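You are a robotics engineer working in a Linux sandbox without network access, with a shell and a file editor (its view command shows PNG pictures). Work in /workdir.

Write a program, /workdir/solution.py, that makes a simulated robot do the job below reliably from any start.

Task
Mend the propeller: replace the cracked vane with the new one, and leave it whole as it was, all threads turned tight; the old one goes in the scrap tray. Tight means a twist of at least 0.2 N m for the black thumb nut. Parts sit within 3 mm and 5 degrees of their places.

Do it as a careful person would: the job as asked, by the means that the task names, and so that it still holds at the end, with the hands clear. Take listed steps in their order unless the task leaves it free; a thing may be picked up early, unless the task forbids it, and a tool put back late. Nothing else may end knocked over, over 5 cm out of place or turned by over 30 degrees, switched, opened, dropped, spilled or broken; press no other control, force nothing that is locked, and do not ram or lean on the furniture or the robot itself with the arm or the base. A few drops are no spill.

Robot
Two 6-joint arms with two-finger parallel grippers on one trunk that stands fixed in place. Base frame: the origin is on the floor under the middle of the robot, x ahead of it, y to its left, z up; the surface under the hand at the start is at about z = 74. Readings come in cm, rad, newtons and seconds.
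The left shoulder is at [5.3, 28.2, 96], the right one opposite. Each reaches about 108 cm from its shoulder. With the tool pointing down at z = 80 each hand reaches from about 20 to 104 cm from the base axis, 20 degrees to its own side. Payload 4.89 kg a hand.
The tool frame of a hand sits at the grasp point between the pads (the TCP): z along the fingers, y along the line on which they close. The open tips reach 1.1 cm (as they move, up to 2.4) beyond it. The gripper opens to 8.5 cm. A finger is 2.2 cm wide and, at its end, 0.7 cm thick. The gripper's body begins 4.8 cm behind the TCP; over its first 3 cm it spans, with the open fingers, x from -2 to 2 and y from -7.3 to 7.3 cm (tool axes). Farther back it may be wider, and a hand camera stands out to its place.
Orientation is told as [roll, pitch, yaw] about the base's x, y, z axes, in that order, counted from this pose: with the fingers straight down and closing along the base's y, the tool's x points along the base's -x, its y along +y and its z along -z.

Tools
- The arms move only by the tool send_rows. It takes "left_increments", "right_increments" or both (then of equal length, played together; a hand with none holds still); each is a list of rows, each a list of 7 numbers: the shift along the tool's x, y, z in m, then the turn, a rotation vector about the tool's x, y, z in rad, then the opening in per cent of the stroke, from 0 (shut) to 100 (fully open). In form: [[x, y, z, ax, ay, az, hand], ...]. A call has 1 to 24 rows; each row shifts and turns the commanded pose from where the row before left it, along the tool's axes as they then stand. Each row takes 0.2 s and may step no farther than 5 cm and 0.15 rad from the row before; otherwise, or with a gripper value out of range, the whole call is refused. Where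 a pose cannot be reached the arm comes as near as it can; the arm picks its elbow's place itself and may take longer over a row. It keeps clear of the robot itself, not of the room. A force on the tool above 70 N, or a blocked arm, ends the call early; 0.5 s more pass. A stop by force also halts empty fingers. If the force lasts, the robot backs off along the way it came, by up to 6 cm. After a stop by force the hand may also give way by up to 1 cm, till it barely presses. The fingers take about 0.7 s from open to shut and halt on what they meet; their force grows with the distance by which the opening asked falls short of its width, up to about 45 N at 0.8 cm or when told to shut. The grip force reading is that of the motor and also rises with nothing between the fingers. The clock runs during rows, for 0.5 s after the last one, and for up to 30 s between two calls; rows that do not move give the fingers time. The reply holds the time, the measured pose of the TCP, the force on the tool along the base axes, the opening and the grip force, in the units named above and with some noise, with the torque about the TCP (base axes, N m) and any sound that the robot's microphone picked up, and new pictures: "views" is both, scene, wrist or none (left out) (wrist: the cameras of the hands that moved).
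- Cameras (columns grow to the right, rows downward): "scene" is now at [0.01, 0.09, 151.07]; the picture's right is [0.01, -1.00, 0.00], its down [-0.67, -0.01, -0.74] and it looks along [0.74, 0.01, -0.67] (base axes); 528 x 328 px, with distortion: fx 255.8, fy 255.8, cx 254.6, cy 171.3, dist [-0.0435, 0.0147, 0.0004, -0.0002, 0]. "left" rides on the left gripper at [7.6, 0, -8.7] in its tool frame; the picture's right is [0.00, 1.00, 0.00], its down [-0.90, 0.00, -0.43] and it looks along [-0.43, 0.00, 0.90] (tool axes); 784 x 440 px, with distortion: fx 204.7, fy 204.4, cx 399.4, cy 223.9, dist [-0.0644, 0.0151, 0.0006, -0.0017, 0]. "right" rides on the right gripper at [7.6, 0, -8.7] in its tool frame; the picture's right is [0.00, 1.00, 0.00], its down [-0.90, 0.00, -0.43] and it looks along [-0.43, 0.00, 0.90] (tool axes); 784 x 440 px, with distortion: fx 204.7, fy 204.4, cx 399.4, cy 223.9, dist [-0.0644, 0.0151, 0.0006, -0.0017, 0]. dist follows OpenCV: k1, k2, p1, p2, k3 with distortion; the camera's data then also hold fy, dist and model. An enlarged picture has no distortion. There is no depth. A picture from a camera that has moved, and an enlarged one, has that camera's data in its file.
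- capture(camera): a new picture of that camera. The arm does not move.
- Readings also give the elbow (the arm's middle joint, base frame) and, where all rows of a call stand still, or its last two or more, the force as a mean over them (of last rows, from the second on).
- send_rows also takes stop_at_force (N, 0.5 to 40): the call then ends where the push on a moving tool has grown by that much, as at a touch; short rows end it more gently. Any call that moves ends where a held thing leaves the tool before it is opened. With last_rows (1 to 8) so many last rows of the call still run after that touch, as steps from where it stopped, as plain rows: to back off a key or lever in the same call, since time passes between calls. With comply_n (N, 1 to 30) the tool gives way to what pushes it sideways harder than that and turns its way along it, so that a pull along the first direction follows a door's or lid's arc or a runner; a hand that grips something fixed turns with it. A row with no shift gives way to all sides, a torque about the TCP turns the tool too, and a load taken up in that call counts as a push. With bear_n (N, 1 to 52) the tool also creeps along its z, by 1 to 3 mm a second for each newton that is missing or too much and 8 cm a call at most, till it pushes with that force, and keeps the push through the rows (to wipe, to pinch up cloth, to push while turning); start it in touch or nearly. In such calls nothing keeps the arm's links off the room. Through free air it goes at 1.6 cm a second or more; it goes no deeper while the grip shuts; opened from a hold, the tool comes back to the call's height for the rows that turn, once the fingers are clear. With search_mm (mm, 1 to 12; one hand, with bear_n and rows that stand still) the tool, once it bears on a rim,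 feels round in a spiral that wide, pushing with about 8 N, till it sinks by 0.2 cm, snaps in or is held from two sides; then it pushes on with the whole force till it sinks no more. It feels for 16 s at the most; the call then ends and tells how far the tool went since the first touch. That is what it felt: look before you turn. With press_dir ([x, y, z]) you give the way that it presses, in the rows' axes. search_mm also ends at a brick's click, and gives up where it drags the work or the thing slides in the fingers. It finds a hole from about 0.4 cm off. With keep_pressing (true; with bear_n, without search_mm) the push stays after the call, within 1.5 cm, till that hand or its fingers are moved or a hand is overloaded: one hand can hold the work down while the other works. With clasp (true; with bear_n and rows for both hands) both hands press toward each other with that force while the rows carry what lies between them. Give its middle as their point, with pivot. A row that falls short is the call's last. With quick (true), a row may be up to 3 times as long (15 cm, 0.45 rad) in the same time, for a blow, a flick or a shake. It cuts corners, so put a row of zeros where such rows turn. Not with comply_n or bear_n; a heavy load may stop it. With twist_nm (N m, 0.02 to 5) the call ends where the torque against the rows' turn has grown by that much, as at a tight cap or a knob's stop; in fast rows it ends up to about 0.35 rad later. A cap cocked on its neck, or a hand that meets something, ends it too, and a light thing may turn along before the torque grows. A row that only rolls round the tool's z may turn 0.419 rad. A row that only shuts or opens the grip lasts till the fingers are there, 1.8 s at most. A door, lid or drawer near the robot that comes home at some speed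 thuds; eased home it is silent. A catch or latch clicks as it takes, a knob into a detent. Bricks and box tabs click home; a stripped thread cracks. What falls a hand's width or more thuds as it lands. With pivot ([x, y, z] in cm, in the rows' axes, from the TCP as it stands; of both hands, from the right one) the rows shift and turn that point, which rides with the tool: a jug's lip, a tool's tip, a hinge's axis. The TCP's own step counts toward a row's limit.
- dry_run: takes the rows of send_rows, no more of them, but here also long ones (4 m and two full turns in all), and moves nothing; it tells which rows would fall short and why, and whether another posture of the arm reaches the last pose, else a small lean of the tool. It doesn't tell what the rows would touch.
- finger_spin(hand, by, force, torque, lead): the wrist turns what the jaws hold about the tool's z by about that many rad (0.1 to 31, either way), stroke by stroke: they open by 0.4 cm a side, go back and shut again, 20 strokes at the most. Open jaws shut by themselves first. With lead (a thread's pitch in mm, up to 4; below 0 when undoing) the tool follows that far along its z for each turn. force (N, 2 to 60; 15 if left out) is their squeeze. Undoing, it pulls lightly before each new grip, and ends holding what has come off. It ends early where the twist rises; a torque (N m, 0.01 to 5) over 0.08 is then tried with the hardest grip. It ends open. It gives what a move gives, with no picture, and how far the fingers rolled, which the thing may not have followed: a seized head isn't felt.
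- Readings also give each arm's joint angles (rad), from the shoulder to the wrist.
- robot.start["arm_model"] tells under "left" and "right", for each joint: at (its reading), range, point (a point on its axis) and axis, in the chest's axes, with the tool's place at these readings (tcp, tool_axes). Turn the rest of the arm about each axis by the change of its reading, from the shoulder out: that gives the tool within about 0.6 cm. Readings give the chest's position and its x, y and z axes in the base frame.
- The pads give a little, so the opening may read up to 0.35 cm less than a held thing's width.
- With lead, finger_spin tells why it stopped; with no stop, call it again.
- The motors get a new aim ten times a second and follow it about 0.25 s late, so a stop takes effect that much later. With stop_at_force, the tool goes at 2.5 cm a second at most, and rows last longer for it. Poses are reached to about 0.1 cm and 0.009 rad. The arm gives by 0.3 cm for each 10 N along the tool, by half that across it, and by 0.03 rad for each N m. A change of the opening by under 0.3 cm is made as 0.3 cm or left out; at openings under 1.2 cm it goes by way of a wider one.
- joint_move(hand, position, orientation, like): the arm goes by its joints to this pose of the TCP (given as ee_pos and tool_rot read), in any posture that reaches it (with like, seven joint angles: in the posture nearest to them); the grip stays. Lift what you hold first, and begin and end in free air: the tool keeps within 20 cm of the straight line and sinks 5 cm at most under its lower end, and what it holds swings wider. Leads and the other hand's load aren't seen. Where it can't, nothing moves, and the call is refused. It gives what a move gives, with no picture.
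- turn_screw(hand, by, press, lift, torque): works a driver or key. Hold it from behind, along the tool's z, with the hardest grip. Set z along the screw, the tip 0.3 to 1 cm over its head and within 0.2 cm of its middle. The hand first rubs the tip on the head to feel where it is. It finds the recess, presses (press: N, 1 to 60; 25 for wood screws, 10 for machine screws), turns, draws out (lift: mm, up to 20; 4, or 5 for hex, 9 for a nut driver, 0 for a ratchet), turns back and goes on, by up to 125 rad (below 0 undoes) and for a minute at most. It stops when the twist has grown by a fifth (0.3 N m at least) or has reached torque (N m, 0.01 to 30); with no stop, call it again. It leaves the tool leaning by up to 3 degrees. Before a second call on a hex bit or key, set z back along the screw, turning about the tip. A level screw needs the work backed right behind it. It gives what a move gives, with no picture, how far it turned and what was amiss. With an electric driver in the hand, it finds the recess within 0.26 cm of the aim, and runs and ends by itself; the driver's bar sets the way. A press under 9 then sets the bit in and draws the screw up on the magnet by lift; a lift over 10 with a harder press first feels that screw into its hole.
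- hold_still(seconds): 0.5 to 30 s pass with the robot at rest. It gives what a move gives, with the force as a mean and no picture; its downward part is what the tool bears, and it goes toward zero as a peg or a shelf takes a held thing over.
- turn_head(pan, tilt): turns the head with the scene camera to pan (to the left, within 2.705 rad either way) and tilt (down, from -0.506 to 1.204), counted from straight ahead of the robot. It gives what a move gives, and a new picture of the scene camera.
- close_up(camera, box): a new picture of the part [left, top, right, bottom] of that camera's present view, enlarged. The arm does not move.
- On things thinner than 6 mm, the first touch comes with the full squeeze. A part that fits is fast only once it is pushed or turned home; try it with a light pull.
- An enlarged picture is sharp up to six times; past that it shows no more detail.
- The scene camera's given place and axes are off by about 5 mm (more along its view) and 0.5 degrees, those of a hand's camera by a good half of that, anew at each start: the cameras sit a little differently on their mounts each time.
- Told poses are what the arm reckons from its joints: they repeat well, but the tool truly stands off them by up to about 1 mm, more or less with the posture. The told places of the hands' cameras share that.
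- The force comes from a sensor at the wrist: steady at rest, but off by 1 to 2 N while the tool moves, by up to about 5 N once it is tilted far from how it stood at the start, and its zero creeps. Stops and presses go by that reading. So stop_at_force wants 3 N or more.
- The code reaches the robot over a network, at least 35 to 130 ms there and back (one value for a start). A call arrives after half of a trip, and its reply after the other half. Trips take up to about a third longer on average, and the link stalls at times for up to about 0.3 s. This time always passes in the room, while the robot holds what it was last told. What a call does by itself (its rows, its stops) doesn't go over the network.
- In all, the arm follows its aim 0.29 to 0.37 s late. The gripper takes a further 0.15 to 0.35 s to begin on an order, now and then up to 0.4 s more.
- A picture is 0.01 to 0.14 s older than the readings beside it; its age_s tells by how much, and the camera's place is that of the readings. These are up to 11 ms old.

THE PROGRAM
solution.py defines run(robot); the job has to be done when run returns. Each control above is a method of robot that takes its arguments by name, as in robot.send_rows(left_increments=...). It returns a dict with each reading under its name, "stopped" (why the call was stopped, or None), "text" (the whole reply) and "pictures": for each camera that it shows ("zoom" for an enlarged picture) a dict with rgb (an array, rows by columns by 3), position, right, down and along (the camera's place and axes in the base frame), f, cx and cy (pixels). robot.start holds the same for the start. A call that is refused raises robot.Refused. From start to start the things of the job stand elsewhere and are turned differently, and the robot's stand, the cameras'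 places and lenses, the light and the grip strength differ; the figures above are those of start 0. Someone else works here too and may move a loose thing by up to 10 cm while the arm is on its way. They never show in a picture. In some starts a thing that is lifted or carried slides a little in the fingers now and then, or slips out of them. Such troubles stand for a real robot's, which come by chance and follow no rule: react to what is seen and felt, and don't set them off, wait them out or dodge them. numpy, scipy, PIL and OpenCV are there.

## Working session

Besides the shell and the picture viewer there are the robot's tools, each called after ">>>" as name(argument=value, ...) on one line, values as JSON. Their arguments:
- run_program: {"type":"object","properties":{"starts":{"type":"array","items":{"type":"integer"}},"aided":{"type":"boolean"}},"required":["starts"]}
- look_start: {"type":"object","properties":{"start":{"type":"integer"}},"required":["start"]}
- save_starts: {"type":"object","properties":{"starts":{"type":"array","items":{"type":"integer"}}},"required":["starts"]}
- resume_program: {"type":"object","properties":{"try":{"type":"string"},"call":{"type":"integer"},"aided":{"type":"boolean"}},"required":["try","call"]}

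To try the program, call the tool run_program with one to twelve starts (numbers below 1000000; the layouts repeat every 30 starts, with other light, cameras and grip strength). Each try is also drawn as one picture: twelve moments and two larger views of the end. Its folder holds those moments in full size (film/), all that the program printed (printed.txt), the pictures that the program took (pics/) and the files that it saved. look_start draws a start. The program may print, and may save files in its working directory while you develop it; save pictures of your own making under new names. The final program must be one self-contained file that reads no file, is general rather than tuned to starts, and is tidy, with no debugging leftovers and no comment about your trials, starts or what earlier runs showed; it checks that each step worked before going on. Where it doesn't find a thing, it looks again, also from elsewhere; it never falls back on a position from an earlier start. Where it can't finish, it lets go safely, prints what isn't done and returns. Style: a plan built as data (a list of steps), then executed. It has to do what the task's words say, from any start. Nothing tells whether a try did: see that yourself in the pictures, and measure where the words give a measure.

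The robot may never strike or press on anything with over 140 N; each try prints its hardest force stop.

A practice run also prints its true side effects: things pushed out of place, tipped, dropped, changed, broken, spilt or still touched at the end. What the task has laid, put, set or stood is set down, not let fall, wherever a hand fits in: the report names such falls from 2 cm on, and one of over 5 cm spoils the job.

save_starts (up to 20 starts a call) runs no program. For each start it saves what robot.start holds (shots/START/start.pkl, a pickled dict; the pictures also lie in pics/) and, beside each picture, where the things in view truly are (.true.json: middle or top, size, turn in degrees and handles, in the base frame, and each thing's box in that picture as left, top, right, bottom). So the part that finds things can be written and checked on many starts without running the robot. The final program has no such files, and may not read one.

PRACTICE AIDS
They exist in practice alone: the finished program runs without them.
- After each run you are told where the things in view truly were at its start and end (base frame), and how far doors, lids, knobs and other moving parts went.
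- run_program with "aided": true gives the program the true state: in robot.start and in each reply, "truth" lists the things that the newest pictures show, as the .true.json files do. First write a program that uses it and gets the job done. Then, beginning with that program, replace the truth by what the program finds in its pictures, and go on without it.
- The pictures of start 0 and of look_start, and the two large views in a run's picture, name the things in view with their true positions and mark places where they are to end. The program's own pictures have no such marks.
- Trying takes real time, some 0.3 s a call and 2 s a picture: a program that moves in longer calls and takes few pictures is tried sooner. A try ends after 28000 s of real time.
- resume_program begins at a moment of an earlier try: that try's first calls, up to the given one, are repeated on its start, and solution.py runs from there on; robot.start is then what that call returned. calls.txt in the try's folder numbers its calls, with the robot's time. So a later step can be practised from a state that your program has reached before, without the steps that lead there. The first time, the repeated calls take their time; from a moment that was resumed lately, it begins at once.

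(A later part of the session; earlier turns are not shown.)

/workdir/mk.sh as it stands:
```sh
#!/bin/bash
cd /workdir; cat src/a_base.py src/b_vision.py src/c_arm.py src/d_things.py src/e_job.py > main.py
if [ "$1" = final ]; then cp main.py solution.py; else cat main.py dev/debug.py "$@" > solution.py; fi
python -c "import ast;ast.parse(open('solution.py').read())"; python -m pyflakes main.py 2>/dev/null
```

```bash
cd /workdir; cat src/e_job.py
```

```text
# ------------------------------------------------------------------------- job

HOVER = BENCH + 9.2             # the fingertips clear everything on the propeller
OVER_STUDS = BENCH + STUD_TOP + 0.35
NUT_GRIP = NUT_HEIGHT + 1.62    # from the nut's foot up to the tool, the fingertips staying above the boss
BOSS_GRIP = 3.3
NUT_GAP, BOSS_GAP, NECK_GAP, BLADE_GAP = 3.4, 3.9, 2.0, 7.0
STROKE = 5.8
STROKE_RISE = THREAD_PITCH * STROKE / (2 * math.pi)
PINCH_LEAN, STEADY_LEAN = 0.40, -0.56
TIGHT, LEAST_TIGHT = 0.33, 0.25     # N m, both well over the 0.2 that is asked


def pinch(vane, above=0.0):
    """The tool pose that takes a vane by the top of its neck, the camera straight over the root."""
    return vane @ tool([3.5, 0, ROOT_HEIGHT / 2 + 0.22 + above], 0, PINCH_LEAN) @ pose(x=1.1, z=-2.47)


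def bench_map(views):
    return Plan(views, (80, 0), (35, 75), BENCH, 2.0)


class Job:
    def __init__(self, robot):
        self.body = Body(robot)
        self.arms = (self.body.right, self.body.left)
        self.propeller, self.tray = Propeller(), Tray()
        self.new_vane, self.old_vane = Vane("new vane"), Vane("cracked vane")
        self.plate, self.loose_nuts = Plate(), []
        self.worker = self.helper = self.home = self.bench = self.steadied = None

    # .................................................................. finding

    def spot(self, thing, views, near, distance):
        """Look for the thing on a map made of the views; tell whether it is there."""
        if thing is not self.propeller and thing.pose is not None:
            for view in views:
                view.screen([grown(apply(self.propeller.pose, part.points), 0.5) for part in self.propeller.parts()])
        plan = Plan(views, near, np.minimum(distance + 17, (40, 80)), BENCH + thing.middle[2] * 0.8, thing.map_scale)
        allowed = plan.within(near, distance) & (plan.within(self.arms[0].shoulder, 108)
                                                 | plan.within(self.arms[1].shoulder, 108))
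        if thing is self.new_vane and thing.socketed and self.propeller.pose is not None:
            plan.hide(plan.within(self.propeller.centre, PROPELLER_RADIUS + 1.5))
        for other in self.loose_nuts:
            if other is not thing and isinstance(thing, Nut):
                allowed &= ~plan.within(other.centre, 2.0)
        score, frame = plan.match(thing.patches(), thing.yaws, allowed, thing.ground, thing.fringe)
        if score > 0.4:
            thing.spotted(frame)
        return score > 0.4

    def overview(self, arm, point, side=0.0):
        """A pose from which the camera looks down on the point and all around it."""
        outward = bearing(arm.shoulder, point)
        distance = min(apart(arm.shoulder, point) - 5, 88)
        where = apply(pose(*arm.shoulder[:2], BENCH + 22, outward), [distance, side, 0])
        return tool(where, outward, -0.3)

    def search(self, arm, thing):
        """Find a thing that is not where it was, from here and then from elsewhere."""
        near = thing.centre
        if self.spot(thing, [arm.view()], near, 14):
            return
        for side, distance in ((0, 16), (-12, 25), (12, 35)):
            arm.lift(HOVER)
            arm.move(self.overview(arm, near, side))
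            if self.spot(thing, [arm.view()], near, distance):
                return
        raise Trouble(f"the {thing.name} is nowhere to be seen")

    def sight(self, arm, thing):
        """Measure the thing from where the arm stands; tell whether it was about where expected."""
        frame = thing.refine(arm.look(thing.centre, thing.radius))
        if frame is not None:
            thing.pose = frame
        return frame is not None

    def approach(self, arm, thing, hover, gap=None):
        """Go to hover() and measure the thing from there, following it if it has been moved."""
        first = thing.pose
        arm.asked_gap = gap or arm.asked_gap
        for _ in range(5):
            self.carry(arm, hover())
            if not self.sight(arm, thing):
                self.search(arm, thing)
            elif arm.miss(hover()) < 1.5:
                if thing is self.propeller and apart(place(first), place(thing.pose)) > 2.5:
                    self.home = thing.pose @ inverse(first) @ self.home
                return
        raise Trouble(f"the {thing.name} could not be measured")

    def survey(self):
        start = self.body.robot.start["pictures"]
        views = [View(start[arm.side], screens=self.body.screens()) for arm in self.arms]
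        missing = [self.propeller, self.tray, self.new_vane]
        for ahead, aside in ((80, 20), (88, 38), (72, 15)):
            for arm in self.arms:
                arm.move(tool([ahead, math.copysign(aside, arm.shoulder[1]), BENCH + 27], 0, -0.1))
            views += [arm.view() for arm in self.arms]
            missing = [thing for thing in missing if not self.spot(thing, views, (85, 0), 65)]
            if not missing:
                break
            views = views[-2:]
        if missing:
            raise Trouble("not found: " + ", ".join(thing.name for thing in missing))
        for thing in (self.tray, self.new_vane):
            frame = thing.refine(max(views, key=lambda view: view.sharpness(thing.centre)))
            thing.pose = thing.pose if frame is None else frame
        self.bench = bench_map(views)
        self.worker = min(self.arms, key=lambda arm: apart(arm.shoulder, self.propeller.centre))
        self.helper = self.body.other(self.worker)

    def retire(self, arm):
        """Take an empty hand up and out of the other's way."""
        arm.lift(HOVER + 3)
        side = math.copysign(1, arm.shoulder[1])
        arm.move(arm.upright([56, side * max(52.0, side * self.propeller.centre[1] + 38)], BENCH + 24))

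    def crack_shares(self, arm):
        shares = [None] * 6
        for side in (0, -10, 10):
            if None in shares:
                arm.move(self.overview(arm, self.propeller.centre, side))
            for k in range(6):
                if shares[k] is None:
                    vane = self.propeller.pose @ slot_pose(k)
                    shares[k] = crack_share(arm.look(apply(vane, [8, 0, 1]), 6), vane)
        if None in shares:
            raise Trouble("not every blade could be seen")
        return np.array(shares)

    def study_propeller(self):
        """Tell which way the nuts stand and which vane is cracked."""
        arm, propeller = self.worker, self.propeller
        self.retire(self.helper)
        arm.move(self.overview(arm, propeller.centre))
        view, trials = arm.look(propeller.centre, 11), []
        for propeller.first_stud in (SIXTH / 2, -SIXTH / 2):
            result = fit([view], propeller.parts(), propeller.pose, LEVEL, (1.2, 0.6, 0.3))
            trials.append((result.share, propeller.first_stud, result.pose))
        share, propeller.first_stud, frame = max(trials, key=lambda trial: trial[0])
        if share < 0.6:
            self.search(arm, propeller)
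            raise Trouble("the propeller does not look as expected")
        propeller.pose = frame
        shares = self.crack_shares(arm)
        cracked = int(shares.argmax())
        if shares[cracked] < max(0.004, 3 * np.sort(shares)[-2]):
            raise Trouble("no single vane stands out as cracked")
        propeller.pose = self.home = frame @ pose(yaw=cracked * SIXTH)
        propeller.first_stud -= cracked * SIXTH

    def calibrate(self, side):
        """Learn how a hand's camera truly sits by viewing the propeller from several sides."""
        arm, propeller = getattr(self.body, side), self.propeller
        self.retire(self.body.other(arm))

        def vantage(turn, higher=0.0):
            short = max(0.0, apart(arm.shoulder, propeller.centre) - 88)
            point = apply(pose(*propeller.centre, bearing(propeller.centre, arm.shoulder)), [short, 0, 0])
            return arm.upright(point, HOVER + higher + 0.3 * short, turn)

        self.approach(arm, propeller, lambda: vantage(-1.7), FULL_GAP)
        views = []
        for turn, higher in ((-1.7, 0), (0, 4), (1.7, 0)):
            arm.move(vantage(turn, higher))
            views.append(arm.look(propeller.centre, propeller.radius))
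        result = fit(views, propeller.parts(), propeller.pose, LEVEL, (0.7, 0.35, 0.18, 0.1), calibrate=True)
        if result.share < 0.6:
            raise Trouble(f"the views of the {side} camera do not agree")
        arm.correction, propeller.pose = result.correction, result.pose

    # ................................................................. carrying

    def free_spots(self, arm, radius, start):
        """Clear places on the bench for what the arm holds, the best first."""
        plan, now = self.bench, bench_map([arm.view()])
        top = np.pad(plan.colour["green"].astype(np.uint8), 40)
        top = cv2.morphologyEx(top, cv2.MORPH_CLOSE, np.ones((71, 71), np.uint8))[40:-40, 40:-40]
        bare = (plan.colour["green"] & (now.colour["green"] | ~now.seen)).astype(np.uint8)
        bare = cv2.morphologyEx(bare, cv2.MORPH_CLOSE, np.ones((3, 3), np.uint8))
        room, inland = (cv2.distanceTransform(np.pad(mask, 1), cv2.DIST_L2, 5)[1:-1, 1:-1] / plan.scale
                        for mask in (bare, top))

        def distance(point):
            return np.hypot(plan.points[..., 0] - point[0], plan.points[..., 1] - point[1])

        others = [(self.propeller.centre, PROPELLER_RADIUS + 1)]
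        lying = self.loose_nuts + ([] if self.propeller.plate_on else [self.plate])
        others += [(thing.centre, thing.radius - 1.3) for thing in lying if thing is not arm.cargo]
        room = np.min([room, self.tray.distance(plan.points)] + [distance(at) - size for at, size in others], 0)
        if self.steadied is not None:
            line = apply(inverse(self.steadied), plan.points)
            room = np.minimum(room, np.hypot(np.minimum(line[..., 0] - 13, 0), line[..., 1]) - 18)
        cost = distance(start) + 6 * np.maximum(0, radius + 2.5 - room) + 2 * np.maximum(0, radius + 6 - inland)
        cost[(room < radius) | (distance(arm.shoulder) > 98)] = np.inf
        while np.isfinite(cost.min()):
            spot = plan.points[np.unravel_index(cost.argmin(), cost.shape)].copy()
            cost[distance(spot) < 2] = np.inf
            yield spot

    def headroom(self, points):
        """How far the points have to rise to clear whatever may stand under them."""
        shadow = cv2.convexHull(points[:, :2].astype(np.float32))
        tops = [top for at, radius, top in self.propeller.peaks()
                if cv2.pointPolygonTest(shadow, (float(at[0]), float(at[1])), True) > -radius - 1.0]
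        return max([BENCH + TRAY_RIM] + tops) + 0.35 - points[:, 2].min()

    def carry(self, arm, goal):
        """Take the hand to the goal; what it holds is kept as low as the things in between allow."""
        if arm.cargo is None or apart(place(arm.pose), place(goal)) + 6 * abs(wrap(tool_yaw(goal) - arm.yaw)) < 1.5:
            arm.move(goal, step=1.5 if arm.cargo else 4.0)
            return
        points = apply(arm.held, arm.cargo.points())
        arm.lift(arm.pose[2, 3] + self.headroom(apply(arm.pose, points)), step=0.4)
        poses = arm.path([goal], 1.5)
        heights = np.array([frame[2, 3] + self.headroom(apply(frame, points)) for frame in poses])
        heights[[0, -1]] = np.maximum(heights[[0, -1]], [poses[0][2, 3], goal[2, 3]])
        index = np.arange(len(poses))
        heights = np.max(heights - 0.7 * np.maximum(abs(index[:, None] - index) - 1, 0), axis=1)
        arm.travel(poses[:1] + [at_height(frame, z) for frame, z in zip(poses, heights)])
        if arm.miss(goal) > 0.2:
            arm.move(goal, step=1.0)

    def set_down(self, arm, frame):
        """Lower what is held until it rests at about this pose, and let go."""
        thing, target = arm.cargo, arm.carrying(frame)
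        self.carry(arm, raised(target, 0.8))
        if not arm.feel(raised(target, -0.8)):
            raise Trouble(f"nothing was felt under the {thing.name}")
        thing.dropped(arm.cargo_pose)
        arm.open(thing.width + 1.5)
        arm.lift(HOVER)

    def park(self, arm, taker=None):
        """Set what is held down on a free part of the bench, where the taker can pick it up again."""
        thing, taker = arm.cargo, taker or arm
        is_vane = isinstance(thing, Vane)
        for spot in self.free_spots(arm, 7.0 if is_vane else thing.radius - 0.5, place(arm.pose)):
            if is_vane:
                yaws = sorted(np.radians(np.arange(0, 360, 20)), key=lambda yaw: abs(wrap(yaw - arm.yaw)))
                options = [(pose(*spot, yaw) @ pose(x=-6.2, z=0.35), pinch(pose(*spot, yaw) @ pose(x=-6.2) @ LYING))
                           for yaw in yaws]
            else:
                swing = arm.azimuth(spot) - arm.azimuth(place(arm.pose))
                options = [(pose(*spot, heading(arm.cargo_pose) + swing), arm.upright(spot, HOVER + 8))]
            for frame, hold in options:
                if arm.reaches(raised(arm.carrying(frame), 5)) and taker.reaches(raised(hold, 9), spare=0.3):
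                    return self.set_down(arm, frame)
        raise Trouble("there is no free place on the bench")

    # ................................................................ steadying

    def draw_nearer(self):
        """Slide the propeller toward the working arm if a nut lies at the end of its reach."""
        arm, propeller = self.worker, self.propeller
        for _ in range(4):
            studs = [propeller.stud_place(k) for k in range(3)]
            distances = [apart(arm.shoulder, stud) for stud in studs]
            if all(arm.reaches(arm.upright(stud, HOVER + 1.0)) for stud in studs):
                return
            k = int(np.argmin(distances))
            self.over_stud(k, 0.0)
            arm.move(self.nut_hold(k, 0.0), step=1.5)
            arm.grip(NUT_WIDTH)
            pull = max(distances) - 89.8
            direction = bearing(place(arm.pose), arm.shoulder)
            self.slide_hub(pose(pull * math.cos(direction), pull * math.sin(direction)) @ propeller.pose)
            arm.open(NUT_GAP)
            arm.lift(HOVER)
            self.over_stud(k, 0.0)
        raise Trouble("the far nut stays out of reach")

    def steady(self):
        """Put the helping hand's fingers astride a blade, so that the propeller cannot spin."""
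        arm, propeller = self.helper, self.propeller
        self.unsteady()
        choices = []
        for k in range(6):
            line = propeller.pose @ pose(yaw=k * SIXTH)
            height = finger_length(BLADE_GAP) * math.cos(STEADY_LEAN) - 1.1 * math.sin(STEADY_LEAN)
            hold = tool(apply(line, [13.3, 0, height]), heading(line) + math.pi, STEADY_LEAN)
            turn = wrap(heading(line) - bearing(propeller.centre, arm.shoulder))
            cost = abs(turn + math.copysign(0.2, arm.shoulder[1])) + 0.5 * (k == 0)
            under = apply(line, [[13.3, -4, 0], [13.3, 4, 0], [24, 0, 0], [27, 0, 0]])
< truncated lines 288-441 >
...AD_LENGTH

    def run_down_nut(self, k):
        """Spin nut k down until it meets the plate."""
        propeller = self.propeller
        for _ in range(3):
            self.take_hold_of_nut(k, STROKE / 2)
            for _ in range(math.ceil(propeller.nut_rise[k] / STROKE_RISE) + 2):
                stopped = self.stroke(1, -STROKE_RISE, twist_nm=0.12)
                propeller.nut_rise[k] = max(0.0, propeller.nut_rise[k] - STROKE_RISE)
                if stopped:
                    break
                self.wind_back(k, 1)
            self.worker.open(NUT_GAP)
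            self.worker.lift(HOVER)
            propeller.clamped = True
            self.sight(self.worker, propeller)
            rise = self.measure_nut(k)
            if stopped and rise is not None and rise < 0.2:
                return
        raise Trouble(f"nut {k + 1} does not run down to the plate")

    def tighten_nut(self, k):
        """Turn nut k in small steps until the wrist feels the twist that is wanted."""
        arm = self.worker
        self.take_hold_of_nut(k, 2.4)
        zero = []
        for _ in range(3):
            self.body.call("hold_still", seconds=0.5)
            zero.append(arm.reading("ft_torque")[2])
        arm.grip(NUT_WIDTH)
        twists = [0.0]
        while arm.room_to_roll(1) > 0.4:
            arm.roll(0.3 if twists[-1] < 0.17 and len(twists) > 1 else 0.14, 0.0, pace=0.07)
            twists.append(float(arm.reading("ft_torque")[2] - np.mean(zero)))
            slipping = len(twists) > 8 and np.median(twists[-8:]) > LEAST_TIGHT
            if min(twists[-2:]) > TIGHT - 0.04 and twists[-1] > TIGHT or slipping:
                break
        arm.open(NUT_GAP)
        arm.lift(HOVER)
        if np.median(twists[-3:]) < LEAST_TIGHT and min(twists[-2:]) < LEAST_TIGHT:
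            raise Trouble(f"nut {k + 1} is not tight yet")
        print(f"nut {k + 1} took {max(twists):.2f} N m")

    # .................................................................... plate

    def boss_hold(self, plate, above=0.0):
        """The tool pose on the boss with two holes in sight and the last joint nearest its middle."""
        arm, centre = self.worker, place(plate)
        turn = min((wrap(heading(plate @ stud_pose(k)) - arm.azimuth(centre)) for k in range(3)), key=abs)
        return arm.upright(centre, centre[2] + BOSS_GRIP + above, turn)

    def take_boss(self, plate):
        arm = self.worker
        hold = self.boss_hold(plate)
        arm.move(raised(hold, 1.8))
        arm.settle(raised(hold, 1.8), 0.07)
        if arm.feel(hold, force=6, step=0.4):
            raise Trouble("a finger came down on the boss")
        arm.grip(BOSS_WIDTH)

    def turn_for_vane(self):
        """The least turn of the propeller after which the hands can get at the vane's slot."""
        for turn in sorted(np.radians(np.arange(-20, 21, 2)), key=abs):
            holds = [pinch(self.propeller.pose @ pose(yaw=turn + extra) @ slot_pose(0)) for extra in (-0.06, 0, 0.06)]
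            if self.body.right.reaches(*holds, raised(holds[1], 4.5)):
                return turn
        raise Trouble("the vane's slot is out of reach")

    def slide_hub(self, goal):
        """Slide the propeller, of which the working hand has hold, to another pose on the bench."""
        arm = self.worker
        arm.move(goal @ inverse(self.propeller.pose) @ arm.pose, step=0.4)
        self.propeller.pose = goal

    def take_off_plate(self):
        arm, propeller = self.worker, self.propeller
        if not propeller.plate_on:
            return
        self.approach(arm, propeller, lambda: at_height(self.boss_hold(propeller.pose @ propeller.seat()), HOVER),
                      BOSS_GAP)
        turn = self.turn_for_vane()
        empty = arm.load()
        self.take_boss(propeller.pose @ propeller.seat())
        if turn:
            self.slide_hub(propeller.pose @ pose(yaw=turn))
            arm.roll(math.copysign(0.015, turn), 0.0)
        self.plate.pose = propeller.pose @ propeller.seat()
        arm.take(self.plate)
        propeller.plate_on = False
        low = arm.pose
        arm.lift(OVER_STUDS + BOSS_GRIP, step=0.4)
        if arm.load() - empty > 3.5:
            propeller.plate_on = True
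            arm.feel(low, step=0.2)
            arm.open(BOSS_GAP)
            raise Trouble("the plate sticks on the studs")
        self.park(arm)
        self.approach(arm, self.plate, lambda: at_height(self.boss_hold(self.plate.pose), HOVER))

    def put_on_plate(self):
        arm, propeller, plate = self.worker, self.propeller, self.plate
        if propeller.plate_on:
            return
        self.retire(self.helper)
        self.approach(arm, propeller, lambda: at_height(self.boss_hold(propeller.pose @ propeller.seat()), HOVER),
                      FULL_GAP)
        self.approach(arm, plate, lambda: at_height(self.boss_hold(plate.pose), HOVER), BOSS_GAP)
        self.take_boss(plate.pose)
        plate.pose = plate.pose @ pose(yaw=2 * SIXTH * round(wrap(arm.yaw - heading(plate.pose)) / (2 * SIXTH)))
        arm.take(plate)

        def over(z):
            seat = propeller.pose @ propeller.seat()
            return arm.carrying(pose(*place(seat)[:2], z, tool_yaw(self.boss_hold(seat))))

        measured = propeller.pose
        self.approach(arm, propeller, lambda: over(OVER_STUDS + 0.1))
        if apart(place(measured), place(propeller.pose)) < 0.4:
            propeller.pose = measured
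        view = arm.look(apply(arm.cargo_pose, plate.middle), plate.radius, at_cargo=True)
        result = fit([view], plate.parts(), arm.cargo_pose, (0.4, 0.2, 0.2, 0.01, 0.04, 0.04))
        if result.share < 0.55:
            raise Trouble("the plate does not sit in the fingers as it should")
        arm.held = inverse(arm.pose) @ result.pose
        arm.settle(over(OVER_STUDS), 0.05)
        if not self.work_in(arm, over(BENCH + PLATE_SEAT), 0.35, 3):
            raise Trouble("the plate did not go onto the studs")
        propeller.plate_on, arm.cargo = True, None
        back = wrap(heading(self.home) - heading(propeller.pose))
        if abs(back) > 0.08:
            self.slide_hub(propeller.pose @ pose(yaw=back))
        arm.open(BOSS_GAP)
        arm.lift(HOVER)

    # .................................................................... vanes

    def pick_vane(self, arm, vane):
        """Pinch the vane's neck and draw it up."""
        self.approach(arm, vane, lambda: pinch(vane.pose, 3.5), NECK_GAP)
        hold = pinch(vane.pose)
        arm.move(pinch(vane.pose, 1.1), step=1.5)
        arm.settle(pinch(vane.pose, 1.1), 0.06)
        if arm.feel(hold, force=3.0, step=0.08):
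            if arm.pose[2, 3] > hold[2, 3] + 0.3:
                raise Trouble("a finger came down on the vane")
            arm.move(raised(arm.pose, 0.06))
        arm.grip(NECK_WIDTH)
        found = vane.pose, vane.socketed
        try:
            arm.take(vane)
            arm.move(raised(arm.pose, 0.9), step=0.2)
        except Lost:
            vane.pose, vane.socketed = found
            raise
        vane.socketed = False
        if vane is self.old_vane:
            self.propeller.vanes.discard(0)
        arm.move(raised(arm.pose, 1.3), step=0.3)
        self.gauge_vane(arm)

    def gauge_vane(self, arm):
        """See from its root how the held vane sits in the fingers."""
        neck = pose(x=3.1, z=1.35)
        grip = arm.held @ neck
        square = pose(grip[0, 3], 0, grip[2, 3], pitch=math.atan2(-grip[2, 0], grip[0, 0]))
        view = arm.look(apply(arm.cargo_pose, [1, 0, ROOT_HEIGHT]), 2.5, at_cargo=True)
        result = fit([view], moved(vane_parts()[:2], inverse(neck)), arm.pose @ square,
                     (0.3, 0.05, 0, 0, 0, 0.02), (0.6, 0.3, 0.12, 0.06))
        if result.share < 0.55:
            raise Trouble("the vane does not sit in the fingers as it should")
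        arm.held = inverse(arm.pose) @ result.pose @ inverse(neck)

    def rest_in_tray(self, arm, wrist):
        """A pose of a vane on the tray's floor that the arm reaches with little turning of its last joint."""
        options = []
        for x, y, yaw, end in itertools.product((0, -1.2, 1.2), (0, -1.5, 1.5), (0, -0.4, 0.4), (0, math.pi)):
            rest = self.tray.pose @ pose(x, y, TRAY_FLOOR + 0.35, yaw + end) @ pose(x=-6.2)
            hold = pinch(rest)
            if self.tray.distance(apply(rest, self.old_vane.points())).max() < -1.5 \
                    and arm.reaches(raised(hold, 4.5), hold, spare=0.15):
                options.append((abs(arm.solve(hold)[0][5] - wrist) + math.hypot(x, y) + 2 * abs(yaw), rest))
        return min(options, key=lambda option: option[0], default=(None, None))

    def scrap_old_vane(self):
        propeller, vane = self.propeller, self.old_vane
        for _ in range(2):
            if vane.socketed:
                vane.pose = propeller.pose @ slot_pose(0, loose=True)
            costs = {arm: self.rest_in_tray(arm, arm.solve(pinch(vane.pose))[0][5])[0] for arm in self.arms
                     if arm.reaches(pinch(vane.pose), pinch(vane.pose, 4.5), spare=0.09)}
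            if not costs:
                raise Trouble("no hand reaches the cracked vane")
            arm = min(costs, key=lambda able: math.inf if costs[able] is None else costs[able])
            self.retire(self.body.other(arm))
            if vane.socketed:
                self.approach(arm, propeller, lambda: raised(pinch(propeller.pose @ slot_pose(0)), 4.5), NECK_GAP)
                vane.pose = propeller.pose @ slot_pose(0, loose=True)
            self.pick_vane(arm, vane)
            if costs[arm] is not None:
                return self.lay_in_tray(arm)
            self.park(arm, self.body.other(arm))
        raise Trouble("the cracked vane could not be brought to the tray")

    def lay_in_tray(self, arm):
        vane = self.old_vane

        def rest():
            frame = self.rest_in_tray(arm, arm.reading("joint angles")[6])[1]
            if frame is None:
                raise Trouble("the tray is out of reach")
            return frame

        self.approach(arm, self.tray, lambda: arm.carrying(at_height(rest(), BENCH + TRAY_RIM + 0.8)))
        self.set_down(arm, rest())
        arm.move(self.overview(arm, self.tray.centre))
        vane.ground = "red"
        if not self.spot(vane, [arm.view()], self.tray.centre, 10):
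            raise Trouble("the cracked vane is not seen in the tray")

    def fit_new_vane(self):
        arm, propeller, vane = self.body.right, self.propeller, self.new_vane
        if 0 in propeller.vanes:
            return
        self.retire(self.body.left)
        arm.lift(HOVER + 2)
        arm.move(raised(pinch(vane.pose), 8))
        self.pick_vane(arm, vane)

        def over(z):
            return arm.carrying(at_height(propeller.pose @ slot_pose(0) @ pose(x=0.09), z))

        self.approach(arm, propeller, lambda: over(OVER_STUDS + 0.4))
        self.gauge_vane(arm)
        for _ in range(3):
            self.approach(arm, propeller, lambda: over(BENCH + HUB_TOP + 0.6))
            self.gauge_vane(arm)
            arm.settle(over(BENCH + HUB_TOP + 0.3), 0.04)
            arm.feel(over(BENCH + ROOT_FLOOR - 0.05), force=3.0, step=0.08)
            if arm.wiggle_down(over(BENCH + ROOT_FLOOR + 0.25)[2, 3]):
                break
        else:
            raise Trouble("the root did not go into its slot")
        arm.open(NECK_GAP)
        arm.move(raised(arm.pose, 3.5), step=1.0)
        propeller.vanes.add(0)
        vane.pose, vane.socketed = propeller.pose @ slot_pose(0, loose=True), True
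        seated = apply(vane.pose, [1, 0, ROOT_HEIGHT])
        if not self.sight(arm, vane) or np.linalg.norm(apply(vane.pose, [1, 0, ROOT_HEIGHT]) - seated) > 0.35:
            raise Trouble("the new vane does not sit in its slot")
        arm.lift(HOVER + 2)

    # ................................................................... ending

    def inspect(self):
        arm, propeller = self.worker, self.propeller
        self.approach(arm, propeller, lambda: arm.upright(propeller.centre, HOVER), FULL_GAP)
        if self.crack_shares(arm).max() > 0.004:
            raise Trouble("a blade still shows a crack")

    def clear_hands(self):
        self.steadied = None
        for arm in self.arms:
            arm.lift(HOVER + 3, step=1.0)
        for arm in self.arms:
            self.retire(arm)

    def let_go(self):
        """Set down whatever is held, then open the hands and raise them."""
        for arm in self.arms:
            if arm is self.helper and self.steadied is not None:
                continue
            if arm.cargo:
                try:
                    self.park(arm)
                except Trouble as trouble:
                    print(f"setting down: {trouble}")
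            if arm.cargo:
                arm.feel(at_height(arm.pose, BENCH + 2.5), step=0.25)
                arm.cargo.dropped(arm.cargo_pose)
            if arm.asked_gap == 0:
                arm.open(arm.gap + 1.0)
            arm.lift(HOVER, step=1.0)


# ------------------------------------------------------------------------ plan

Step = namedtuple("Step", "title action arguments", defaults=[()])
NUTS = range(3)
PLAN = [
    Step("find the propeller, the new vane and the tray", Job.survey),
    Step("find the cracked vane", Job.study_propeller),
    Step("check the left camera", Job.calibrate, ("left",)),
    Step("check the right camera", Job.calibrate, ("right",)),
    Step("bring the nuts within reach", Job.draw_nearer),
    *[Step(f"take off nut {k + 1}", Job.take_off_nut, (k,)) for k in NUTS],
    Step("release the propeller", Job.unsteady),
    Step("take off the clamp plate", Job.take_off_plate),
    Step("put the cracked vane in the scrap tray", Job.scrap_old_vane),
    Step("fit the new vane", Job.fit_new_vane),
    Step("put the clamp plate back", Job.put_on_plate),
    *[step for k in NUTS for step in (Step(f"put nut {k + 1} on its stud", Job.put_on_nut, (k,)),
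                                      Step(f"run nut {k + 1} down", Job.run_down_nut, (k,)))],
    *[Step(f"tighten nut {k + 1}", Job.tighten_nut, (k,)) for k in NUTS],
    *[Step(f"check that nut {k + 1} is still tight", Job.tighten_nut, (k,)) for k in NUTS],
    Step("release the propeller", Job.unsteady),
    Step("look the propeller over", Job.inspect),
    Step("take the hands clear", Job.clear_hands),
]
ATTEMPTS = 5


def carry_out(job, step):
    for _ in range(ATTEMPTS):
        try:
            step.action(job, *step.arguments)
            return True
        except Trouble as trouble:
            print(f"{step.title}: {trouble}")
            job.let_go()
    return False


def run(robot):
    job = Job(robot)
    for index, step in enumerate(PLAN):
        if not carry_out(job, step):
            print("Not done: " + "; ".join(left.title for left in PLAN[index:]))
            return
        print(f"done: {step.title}")
```

```bash
cd /workdir; cat dev/debug.py dev/mkresume.py dev/ed.py dev/h1.py; ls dev runs
```

```text
# ===== development wrapper =====
import pickle as _pk, sys as _sys, time as _time
_T0=_time.process_time()
import builtins as _bi
def print(*a):
    t=' '.join(map(str,a))
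    with open('log.txt','a') as f: f.write(t+'\n')
    if not t.startswith((' ','==','done')): _bi.print(t[:160])
def _show(T): return np.r_[T[:3,3].round(2),np.degrees(Rotation.from_matrix(T[:3,:3]).as_euler('xyz'))[::-1].round(1)].tolist()
_S={'n':0,'body':None,'truth':{}}
_call=Body.call
def _dcall(self,control,**kw):
    _S['n']+=1; _S['body']=self
    r=_call(self,control,**kw)
    if r.get('stopped'):
        side='left' if 'left_increments' in kw else 'right'
        print('      #%d t%.0f STOP %s %s F%s'%(_S['n'],self.readings['clock'],r['stopped'][:100].split(';')[0],r.get(side+'_ee_pos'),r.get(side+'_ft_force')))
    for k,v in r.items():
        if ('sound' in k or 'heard' in k or 'out of reach' in k or 'short' in k): print('      #%d %s: %s'%(_S['n'],k,v))
    for l in r.get('text','').split('\n'):
        if any(w in l for w in ('thud','crack','click','microphone')) and 'cracked vane' not in l: print('      #%d TEXT %s'%(_S['n'],l[:200]))
    if r.get('truth'): _S['truth']=[t for t in r['truth'] if 'centre' in t]
    return r
Body.call=_dcall
_fit=fit
def _near(p):
    if not _S['truth']: return ''
    t=min(_S['truth'],key=lambda t:np.linalg.norm(np.array(t['centre'])-p)); return ' | %s %s %s t%s'%(t['name'][-9:],t['centre'],t['yaw'],t['tilt'])
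def fit(views,parts,start,spread,*a,**k):
    r=_fit(views,parts,start,spread,*a,**k)
    who=_sys._getframe(1); name=who.f_code.co_name+':'+getattr(who.f_locals.get('self'),'name','')
    pts=np.concatenate([p.points for p in parts]); mid=apply(r.pose,(pts.max(0)+pts.min(0))/2)
    print('    #%d t%.0f fit %s %s sh %.2f n %d'%(_S['n'],_S['body'].readings['clock'],name,_show(r.pose),r.share,r.count)+_near(mid)+(' corr %s'%untwist(r.correction).round(4).tolist() if k.get('calibrate') else ''))
    return r
_match=Plan.match
def _dmatch(self,*a):
    r=_match(self,*a); print('    #%d match %s %.2f %s'%(_S['n'],_sys._getframe(1).f_locals.get('thing',Thing).name,r[0],None if r[1] is None else _show(r[1])[:4])); return r
Plan.match=_dmatch
_cs=Job.crack_shares
def _dcs(self,arm):
    r=_cs(self,arm); print('    cracks',r.round(4).tolist()); return r
Job.crack_shares=_dcs
_settle=Arm.settle
def _dsettle(self,target,within,tries=5):
    n=_S['n']; _settle(self,target,within,tries); print('      #%d settle %d calls, off %s'%(_S['n'],_S['n']-n,(place(self.pose)-place(target)).round(2).tolist()))
Arm.settle=_dsettle
_roll=Arm.roll
def _droll(self,angle,gap,*a,**k):
    r=_roll(self,angle,gap,*a,**k)
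    if gap==0: print('      #%d roll %.2f p %s F %s Tz %s gap %.2f'%(_S['n'],angle,self.reading('ee_pos').tolist(),self.reading('ft_force').tolist(),self.reading('ft_torque')[2],self.gap))
    return r
Arm.roll=_droll
_load=Arm.load
def _dload(self):
    r=_load(self); print('      load %.2f'%r); return r
Arm.load=_dload
_carry=carry_out
def _state(job):
    import copy
    d={k:v for k,v in job.__dict__.items() if k not in ('body','arms','worker','helper')}
    def plain(v):
        if isinstance(v,(Thing,Plan)): return ('obj',type(v).__name__,{a:b for a,b in v.__dict__.items()})
        if isinstance(v,list): return [plain(x) for x in v]
        return v
    d={k:plain(v) for k,v in d.items()}
    return dict(job=d,worker=job.worker and job.worker.side,arms={a.side:dict(correction=a.correction,asked_gap=a.asked_gap) for a in job.arms},n=_S['n'],start=job.body.robot.start)
def carry_out(job,step):
    i=[k for k,s in enumerate(PLAN) if s is step][0]
    print('== step %d %s  (call %d, t %.0f, cpu %.0f)'%(i,step.title,_S['n'],job.body.readings['clock'],_time.process_time()-_T0))
    st=_state(job)
    if i>0: st['start']=None
    if i>1: st['job']['bench']=None
    _pk.dump(st,open('state%02d.pkl'%i,'wb'))
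    return _carry(job,step)
"""python dev/mkresume.py RUN STEP [LASTSTEP] -> dev/x_resume.py ; prints the call number"""
import sys,pickle,zlib,base64,numpy as np,os
run,step=sys.argv[1],int(sys.argv[2]); last=int(sys.argv[3]) if len(sys.argv)>3 else 99
root=run
while os.path.exists(f'runs/{root}/parent.txt'): root=open(f'runs/{root}/parent.txt').read().strip()
st=pickle.load(open(f'runs/{run}/state%02d.pkl'%step,'rb'))
s0=pickle.load(open(f'runs/{root}/state00.pkl','rb'))['start']
for p in s0['pictures'].values(): p['rgb']=np.zeros_like(p['rgb'])
st['start']=s0
b=pickle.load(open(f'runs/{root}/state01.pkl','rb'))['job']['bench']; b[2]['rgb']=None; st['job']['bench']=b
blob=base64.b85encode(zlib.compress(pickle.dumps(st))).decode()
open('dev/x_resume.py','w').write(f'''
def run(robot):
    import zlib,base64
    st=_pk.loads(zlib.decompress(base64.b85decode({blob!r})))
    open('parent.txt','w').write({root!r})
    now=robot.start; robot.start=st['start']; job=Job(robot)
    def back(v):
        if isinstance(v,tuple) and v and isinstance(v[0],str) and v[0]=='obj':
            o=object.__new__(globals()[v[1]]); o.__dict__.update(v[2]); return o
        if isinstance(v,list): return [back(x) for x in v]
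        return v
    job.__dict__.update({{k:back(v) for k,v in st['job'].items()}})
    if st['worker']: job.worker=getattr(job.body,st['worker']); job.helper=job.body.other(job.worker)
    for a in job.arms: a.__dict__.update(st['arms'][a.side])
    _S['n']=st['n']; job.body.call('hold_still',seconds=0.5)
    if 'hook' in globals(): return hook(job)
    for step in PLAN[{step}:{last}+1]:
        if not carry_out(job,step): print('Not done',step.title); return
    _pk.dump(_state(job)|dict(start=None),open('state%02d.pkl'%({last}+1),'wb'))
''')
print('call',st['n'])
def edit(p,*pairs):
    s=open('/workdir/src/'+p).read()
    for a,b in pairs:
        assert a in s,(p,a)
        s=s.replace(a,b)
    open('/workdir/src/'+p,'w').write(s)
def between(p,a,b,new):
    s=open('/workdir/src/'+p).read(); i=s.index(a); j=s.index(b,i)
    open('/workdir/src/'+p,'w').write(s[:i]+new+s[j:])

def save(name,arm,pic):
    _pk.dump(dict(pic=pic,corr=arm.correction,hand=arm.pose,gap=arm.gap,held=arm.held,truth=_S['truth']),open(name+'.pkl','wb'))
def hook(job):
    self=job
    arm, propeller, vane = self.body.right, self.propeller, self.new_vane
    self.retire(self.body.left); arm.lift(HOVER + 2); arm.move(raised(pinch(vane.pose), 8))
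    self.pick_vane(arm, vane)
    def over(z, outward=0.06, aside=0.0):
        return arm.carrying(at_height(propeller.pose @ pose(outward, aside) @ slot_pose(0, 0.0), z))
    self.approach(arm, propeller, lambda: over(OVER_STUDS + 0.4))
    self.gauge_vane(arm)
    save('full',arm,self.body.call('capture',camera='right')['pictures']['right'])
    save('side',arm,self.body.call('close_up',camera='right',box=[200,150,600,375])['pictures']['zoom'])
    arm.move(over(OVER_STUDS+0.4,4.0)); 
    save('slot',arm,self.body.call('close_up',camera='right',box=[280,20,520,155])['pictures']['zoom'])
    print('MARK',_S['n'])
    for outward, aside in [(o,a) for o in (0.08,0.2,-0.04) for a in (0,-0.1,0.1,-0.2,0.2)]:
        self.approach(arm, propeller, lambda: over(BENCH + HUB_TOP + 0.6))
        self.gauge_vane(arm)
        arm.settle(over(BENCH + HUB_TOP + 0.3, outward, aside), 0.04, tries=4)
        a=_show(inverse(propeller.pose@slot_pose(0))@arm.cargo_pose)
        st=arm.feel(over(BENCH + HUB_TOP - 0.6, outward, aside), force=3.0, step=0.08)
        print(' TRY',outward,aside,a,'->',_show(inverse(propeller.pose@slot_pose(0))@arm.cargo_pose),st,arm.reading('ft_force'))
        arm.move(raised(arm.pose,1.0),step=0.3)
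dev:
C0.npy
ba.py
col.py
debug.py
e1.py
e10.py
e11.py
e12.py
e2.py
e3.py
e4.py
e5.py
e6.py
e7.py
e8.py
e9.py
ed.py
geo.py
h1.py
h2.py
lib0.py
mkresume.py
mont.py
reach.py
s1.py
t1.py
t2.py
t3.py
t4.py
t5.py
t6.py
t7.py
vis.py
x_resume.py

runs:
003_start0
004_start0
005_start0
006_start0
007_start0
008_start0
009_start0
010_start0
011_start0
012_start0
012_start1
012_start4
013_start0
014_start0
015_start0
016_start0
016_start1
016_start10
016_start11
016_start2
016_start3
016_start4
016_start5
016_start6
016_start7
016_start8
016_start9
017_start0
017_start2
017_start4
017_start8
018_start1
018_start3
018_start5
018_start6
018_start7
018_start9
019_start5
020_start5
```

```bash
cd /workdir; sed -n 285,445p src/e_job.py
```

```text
            turn = wrap(heading(line) - bearing(propeller.centre, arm.shoulder))
            cost = abs(turn + math.copysign(0.2, arm.shoulder[1])) + 0.5 * (k == 0)
            under = apply(line, [[13.3, -4, 0], [13.3, 4, 0], [24, 0, 0], [27, 0, 0]])
            cost += 1.0 * (self.tray.distance(under).min() < 3.5)
            if abs(turn) < 1.4 and arm.reaches(hold, raised(hold, 7)):
                choices.append((cost, line, hold))
        if not choices:
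            raise Trouble("the helping hand reaches no blade")
        _, line, hold = min(choices, key=lambda choice: choice[0])
        arm.move(raised(hold, 9), raised(hold, 4.5), gap=BLADE_GAP)
        arm.settle(raised(hold, 4.5), 0.12)
        arm.feel(raised(hold, -0.3), step=0.2)
        self.steadied = line
        if arm.pose[2, 3] > hold[2, 3] + 0.4:
            self.unsteady()
            self.over_stud(0, 0.0)
            raise Trouble("the helping hand did not get astride the blade")

    def unsteady(self):
        if self.steadied is not None:
            self.steadied = None
            self.helper.lift(BENCH + 11, step=1.0)
            self.retire(self.helper)

    def keep_steady(self):
        """Renew the helping hand's hold if the propeller is no longer in it."""
        if self.steadied is not None:
            blades = [apply(self.propeller.pose @ pose(yaw=k * SIXTH), [13.3, 0, 0]) for k in range(6)]
            if min(apart(blade, apply(self.steadied, [13.3, 0, 0])) for blade in blades) < 2.0:
                return False
        self.steady()
        return True

    # ..................................................................... nuts

    def nut_hold(self, k, turn):
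        propeller = self.propeller
        foot = BENCH + NUT_SEAT + max(0.0, propeller.nut_rise[k])
        return self.worker.upright(propeller.stud_place(k), foot + NUT_GRIP, turn)

    def over_stud(self, k, turn):
        arm, propeller = self.worker, self.propeller
        self.approach(arm, propeller, lambda: arm.upright(propeller.stud_place(k), HOVER, turn), NUT_GAP)

    def measure_nut(self, k):
        """How far nut k stands above its seat; None if there is no nut on that stud."""
        propeller = self.propeller
        seat = propeller.pose @ propeller.stud(k, NUT_SEAT)
        view = self.worker.look(apply(seat, [0, 0, 1.5]), 3.0)
        result = fit([view], nut_parts(), raised(seat, propeller.nut_rise.get(k, 0.3)), (0.03, 0.03, 1, 0, 0, 0))
        return result.pose[2, 3] - seat[2, 3] if result.share > 0.55 else None

    def take_hold_of_nut(self, k, turn):
        """Bring the open fingers down round nut k, the propeller being held."""
        self.over_stud(k, turn)
        if self.keep_steady():
            self.over_stud(k, turn)
        rise = self.measure_nut(k)
        if rise is None:
            raise Trouble(f"there is no nut on stud {k + 1}")
        self.propeller.nut_rise[k] = rise
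        hold = self.nut_hold(k, turn)
        self.worker.settle(raised(hold, 1.5), 0.08)
        if self.worker.feel(hold, force=6, step=0.4):
            raise Trouble("a finger came down on the nut")
        self.worker.settle(hold, 0.08, tries=3)

    def stroke(self, direction, rise, **options):
        arm = self.worker
        stopped = arm.roll(direction * min(STROKE, arm.room_to_roll(direction)), 0.0, rise, **options)
        if abs(arm.gap - NUT_WIDTH) > 0.3:
            raise Trouble("the nut is not between the fingers")
        return stopped

    def wind_back(self, k, direction):
        arm = self.worker
        rise = self.nut_hold(k, 0.0)[2, 3] - arm.pose[2, 3]
        arm.roll(-direction * arm.room_to_roll(-direction), NUT_GAP, float(np.clip(rise, -0.25, 0.25)))

    def take_off_nut(self, k):
        arm, propeller = self.worker, self.propeller
        if k not in propeller.nut_rise:
            return
        self.take_hold_of_nut(k, -STROKE / 2)
        empty = arm.load()
        for _ in range(14):
            self.stroke(-1, 0.4 * STROKE_RISE)
            propeller.nut_rise[k] += STROKE_RISE
            if propeller.nut_rise[k] > THREAD_LENGTH + 0.02:
                propeller.nut_rise[k] = THREAD_LENGTH
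                low = arm.pose
                arm.move(raised(low, 0.45), step=0.15)
                if arm.load() - empty < 1.5:
                    break
                arm.move(low, step=0.15)
            self.wind_back(k, -1)
        else:
            raise Trouble(f"nut {k + 1} does not come off its thread")
        del propeller.nut_rise[k]
        propeller.clamped = bool(propeller.nut_rise)
        nut = Nut(pose(*place(raised(arm.pose, -NUT_GRIP)), arm.yaw))
        self.loose_nuts.append(nut)
        arm.take(nut)
        self.park(arm)
        self.approach(arm, nut, lambda: arm.upright(nut.centre, HOVER, 2.0))

    def pick_nut(self, nut, turn):
        arm = self.worker
        self.approach(arm, nut, lambda: arm.upright(nut.centre, HOVER - 1.5, turn), NUT_GAP + 0.4)
        hold = arm.upright(nut.centre, BENCH + NUT_GRIP - 0.15, turn)
        arm.move(raised(hold, 1.5))
        arm.settle(raised(hold, 1.5), 0.06)
        if arm.feel(hold, force=6, step=0.4):
            raise Trouble("a finger came down on the nut")
        arm.grip(NUT_WIDTH)
        nut.pose = pose(*place(arm.pose)[:2], BENCH, arm.yaw)
        arm.take(nut)

    def gauge_nut(self):
        """See how the held nut sits in the fingers."""
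        arm, middle = self.worker, pose(z=1.8)
        view = arm.look(apply(arm.cargo_pose, [0, 0, 1.2]), 2.5, at_cargo=True)
        result = fit([view], moved(nut_parts(), inverse(middle)), arm.cargo_pose @ middle,
                     (0.3, 0.02, 0.15, 0.005, 0.04, 0), (0.6, 0.3, 0.12))
        if result.share < 0.55:
            raise Trouble("the nut does not sit in the fingers as it should")
        arm.held = inverse(arm.pose) @ result.pose @ inverse(middle)

    def work_in(self, arm, target, slack, search):
        """Lower a held part over the studs to the target, feeling round for them if it meets their tops."""
        arm.feel(raised(target, -0.1), step=0.12)
        for _ in range(2):
            if arm.pose[2, 3] > target[2, 3] + slack:
                arm.send([STILL] * 3, bear_n=6, search_mm=search)
        return arm.pose[2, 3] < target[2, 3] + slack

    def put_on_nut(self, k):
        arm, propeller = self.worker, self.propeller
        if k in propeller.nut_rise:
            return
        nut = min(self.loose_nuts, key=lambda loose: apart(loose.centre, propeller.centre))
        stud = propeller.stud_place(k)
        turn = float(np.clip(wrap(bearing(propeller.centre, stud) - arm.azimuth(stud)), -2.4, 2.4))

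        def over(z):
            return arm.carrying(pose(*propeller.stud_place(k)[:2], z, arm.azimuth(stud) + turn))

        self.pick_nut(nut, turn)
        self.approach(arm, propeller, lambda: over(OVER_STUDS + 0.1))
        self.gauge_nut()
        arm.settle(over(OVER_STUDS), 0.05)
        if not self.work_in(arm, over(BENCH + NUT_SEAT + THREAD_LENGTH), 0.35, 4):
            raise Trouble(f"the nut did not go onto stud {k + 1}")
        arm.open(NUT_GAP)
        arm.lift(HOVER)
        self.loose_nuts.remove(nut)
        propeller.nut_rise[k] = THREAD_LENGTH

    def run_down_nut(self, k):
        """Spin nut k down until it meets the plate."""
        propeller = self.propeller
```

```bash
cd /workdir; ./mk.sh
```

```text
(no output)
```

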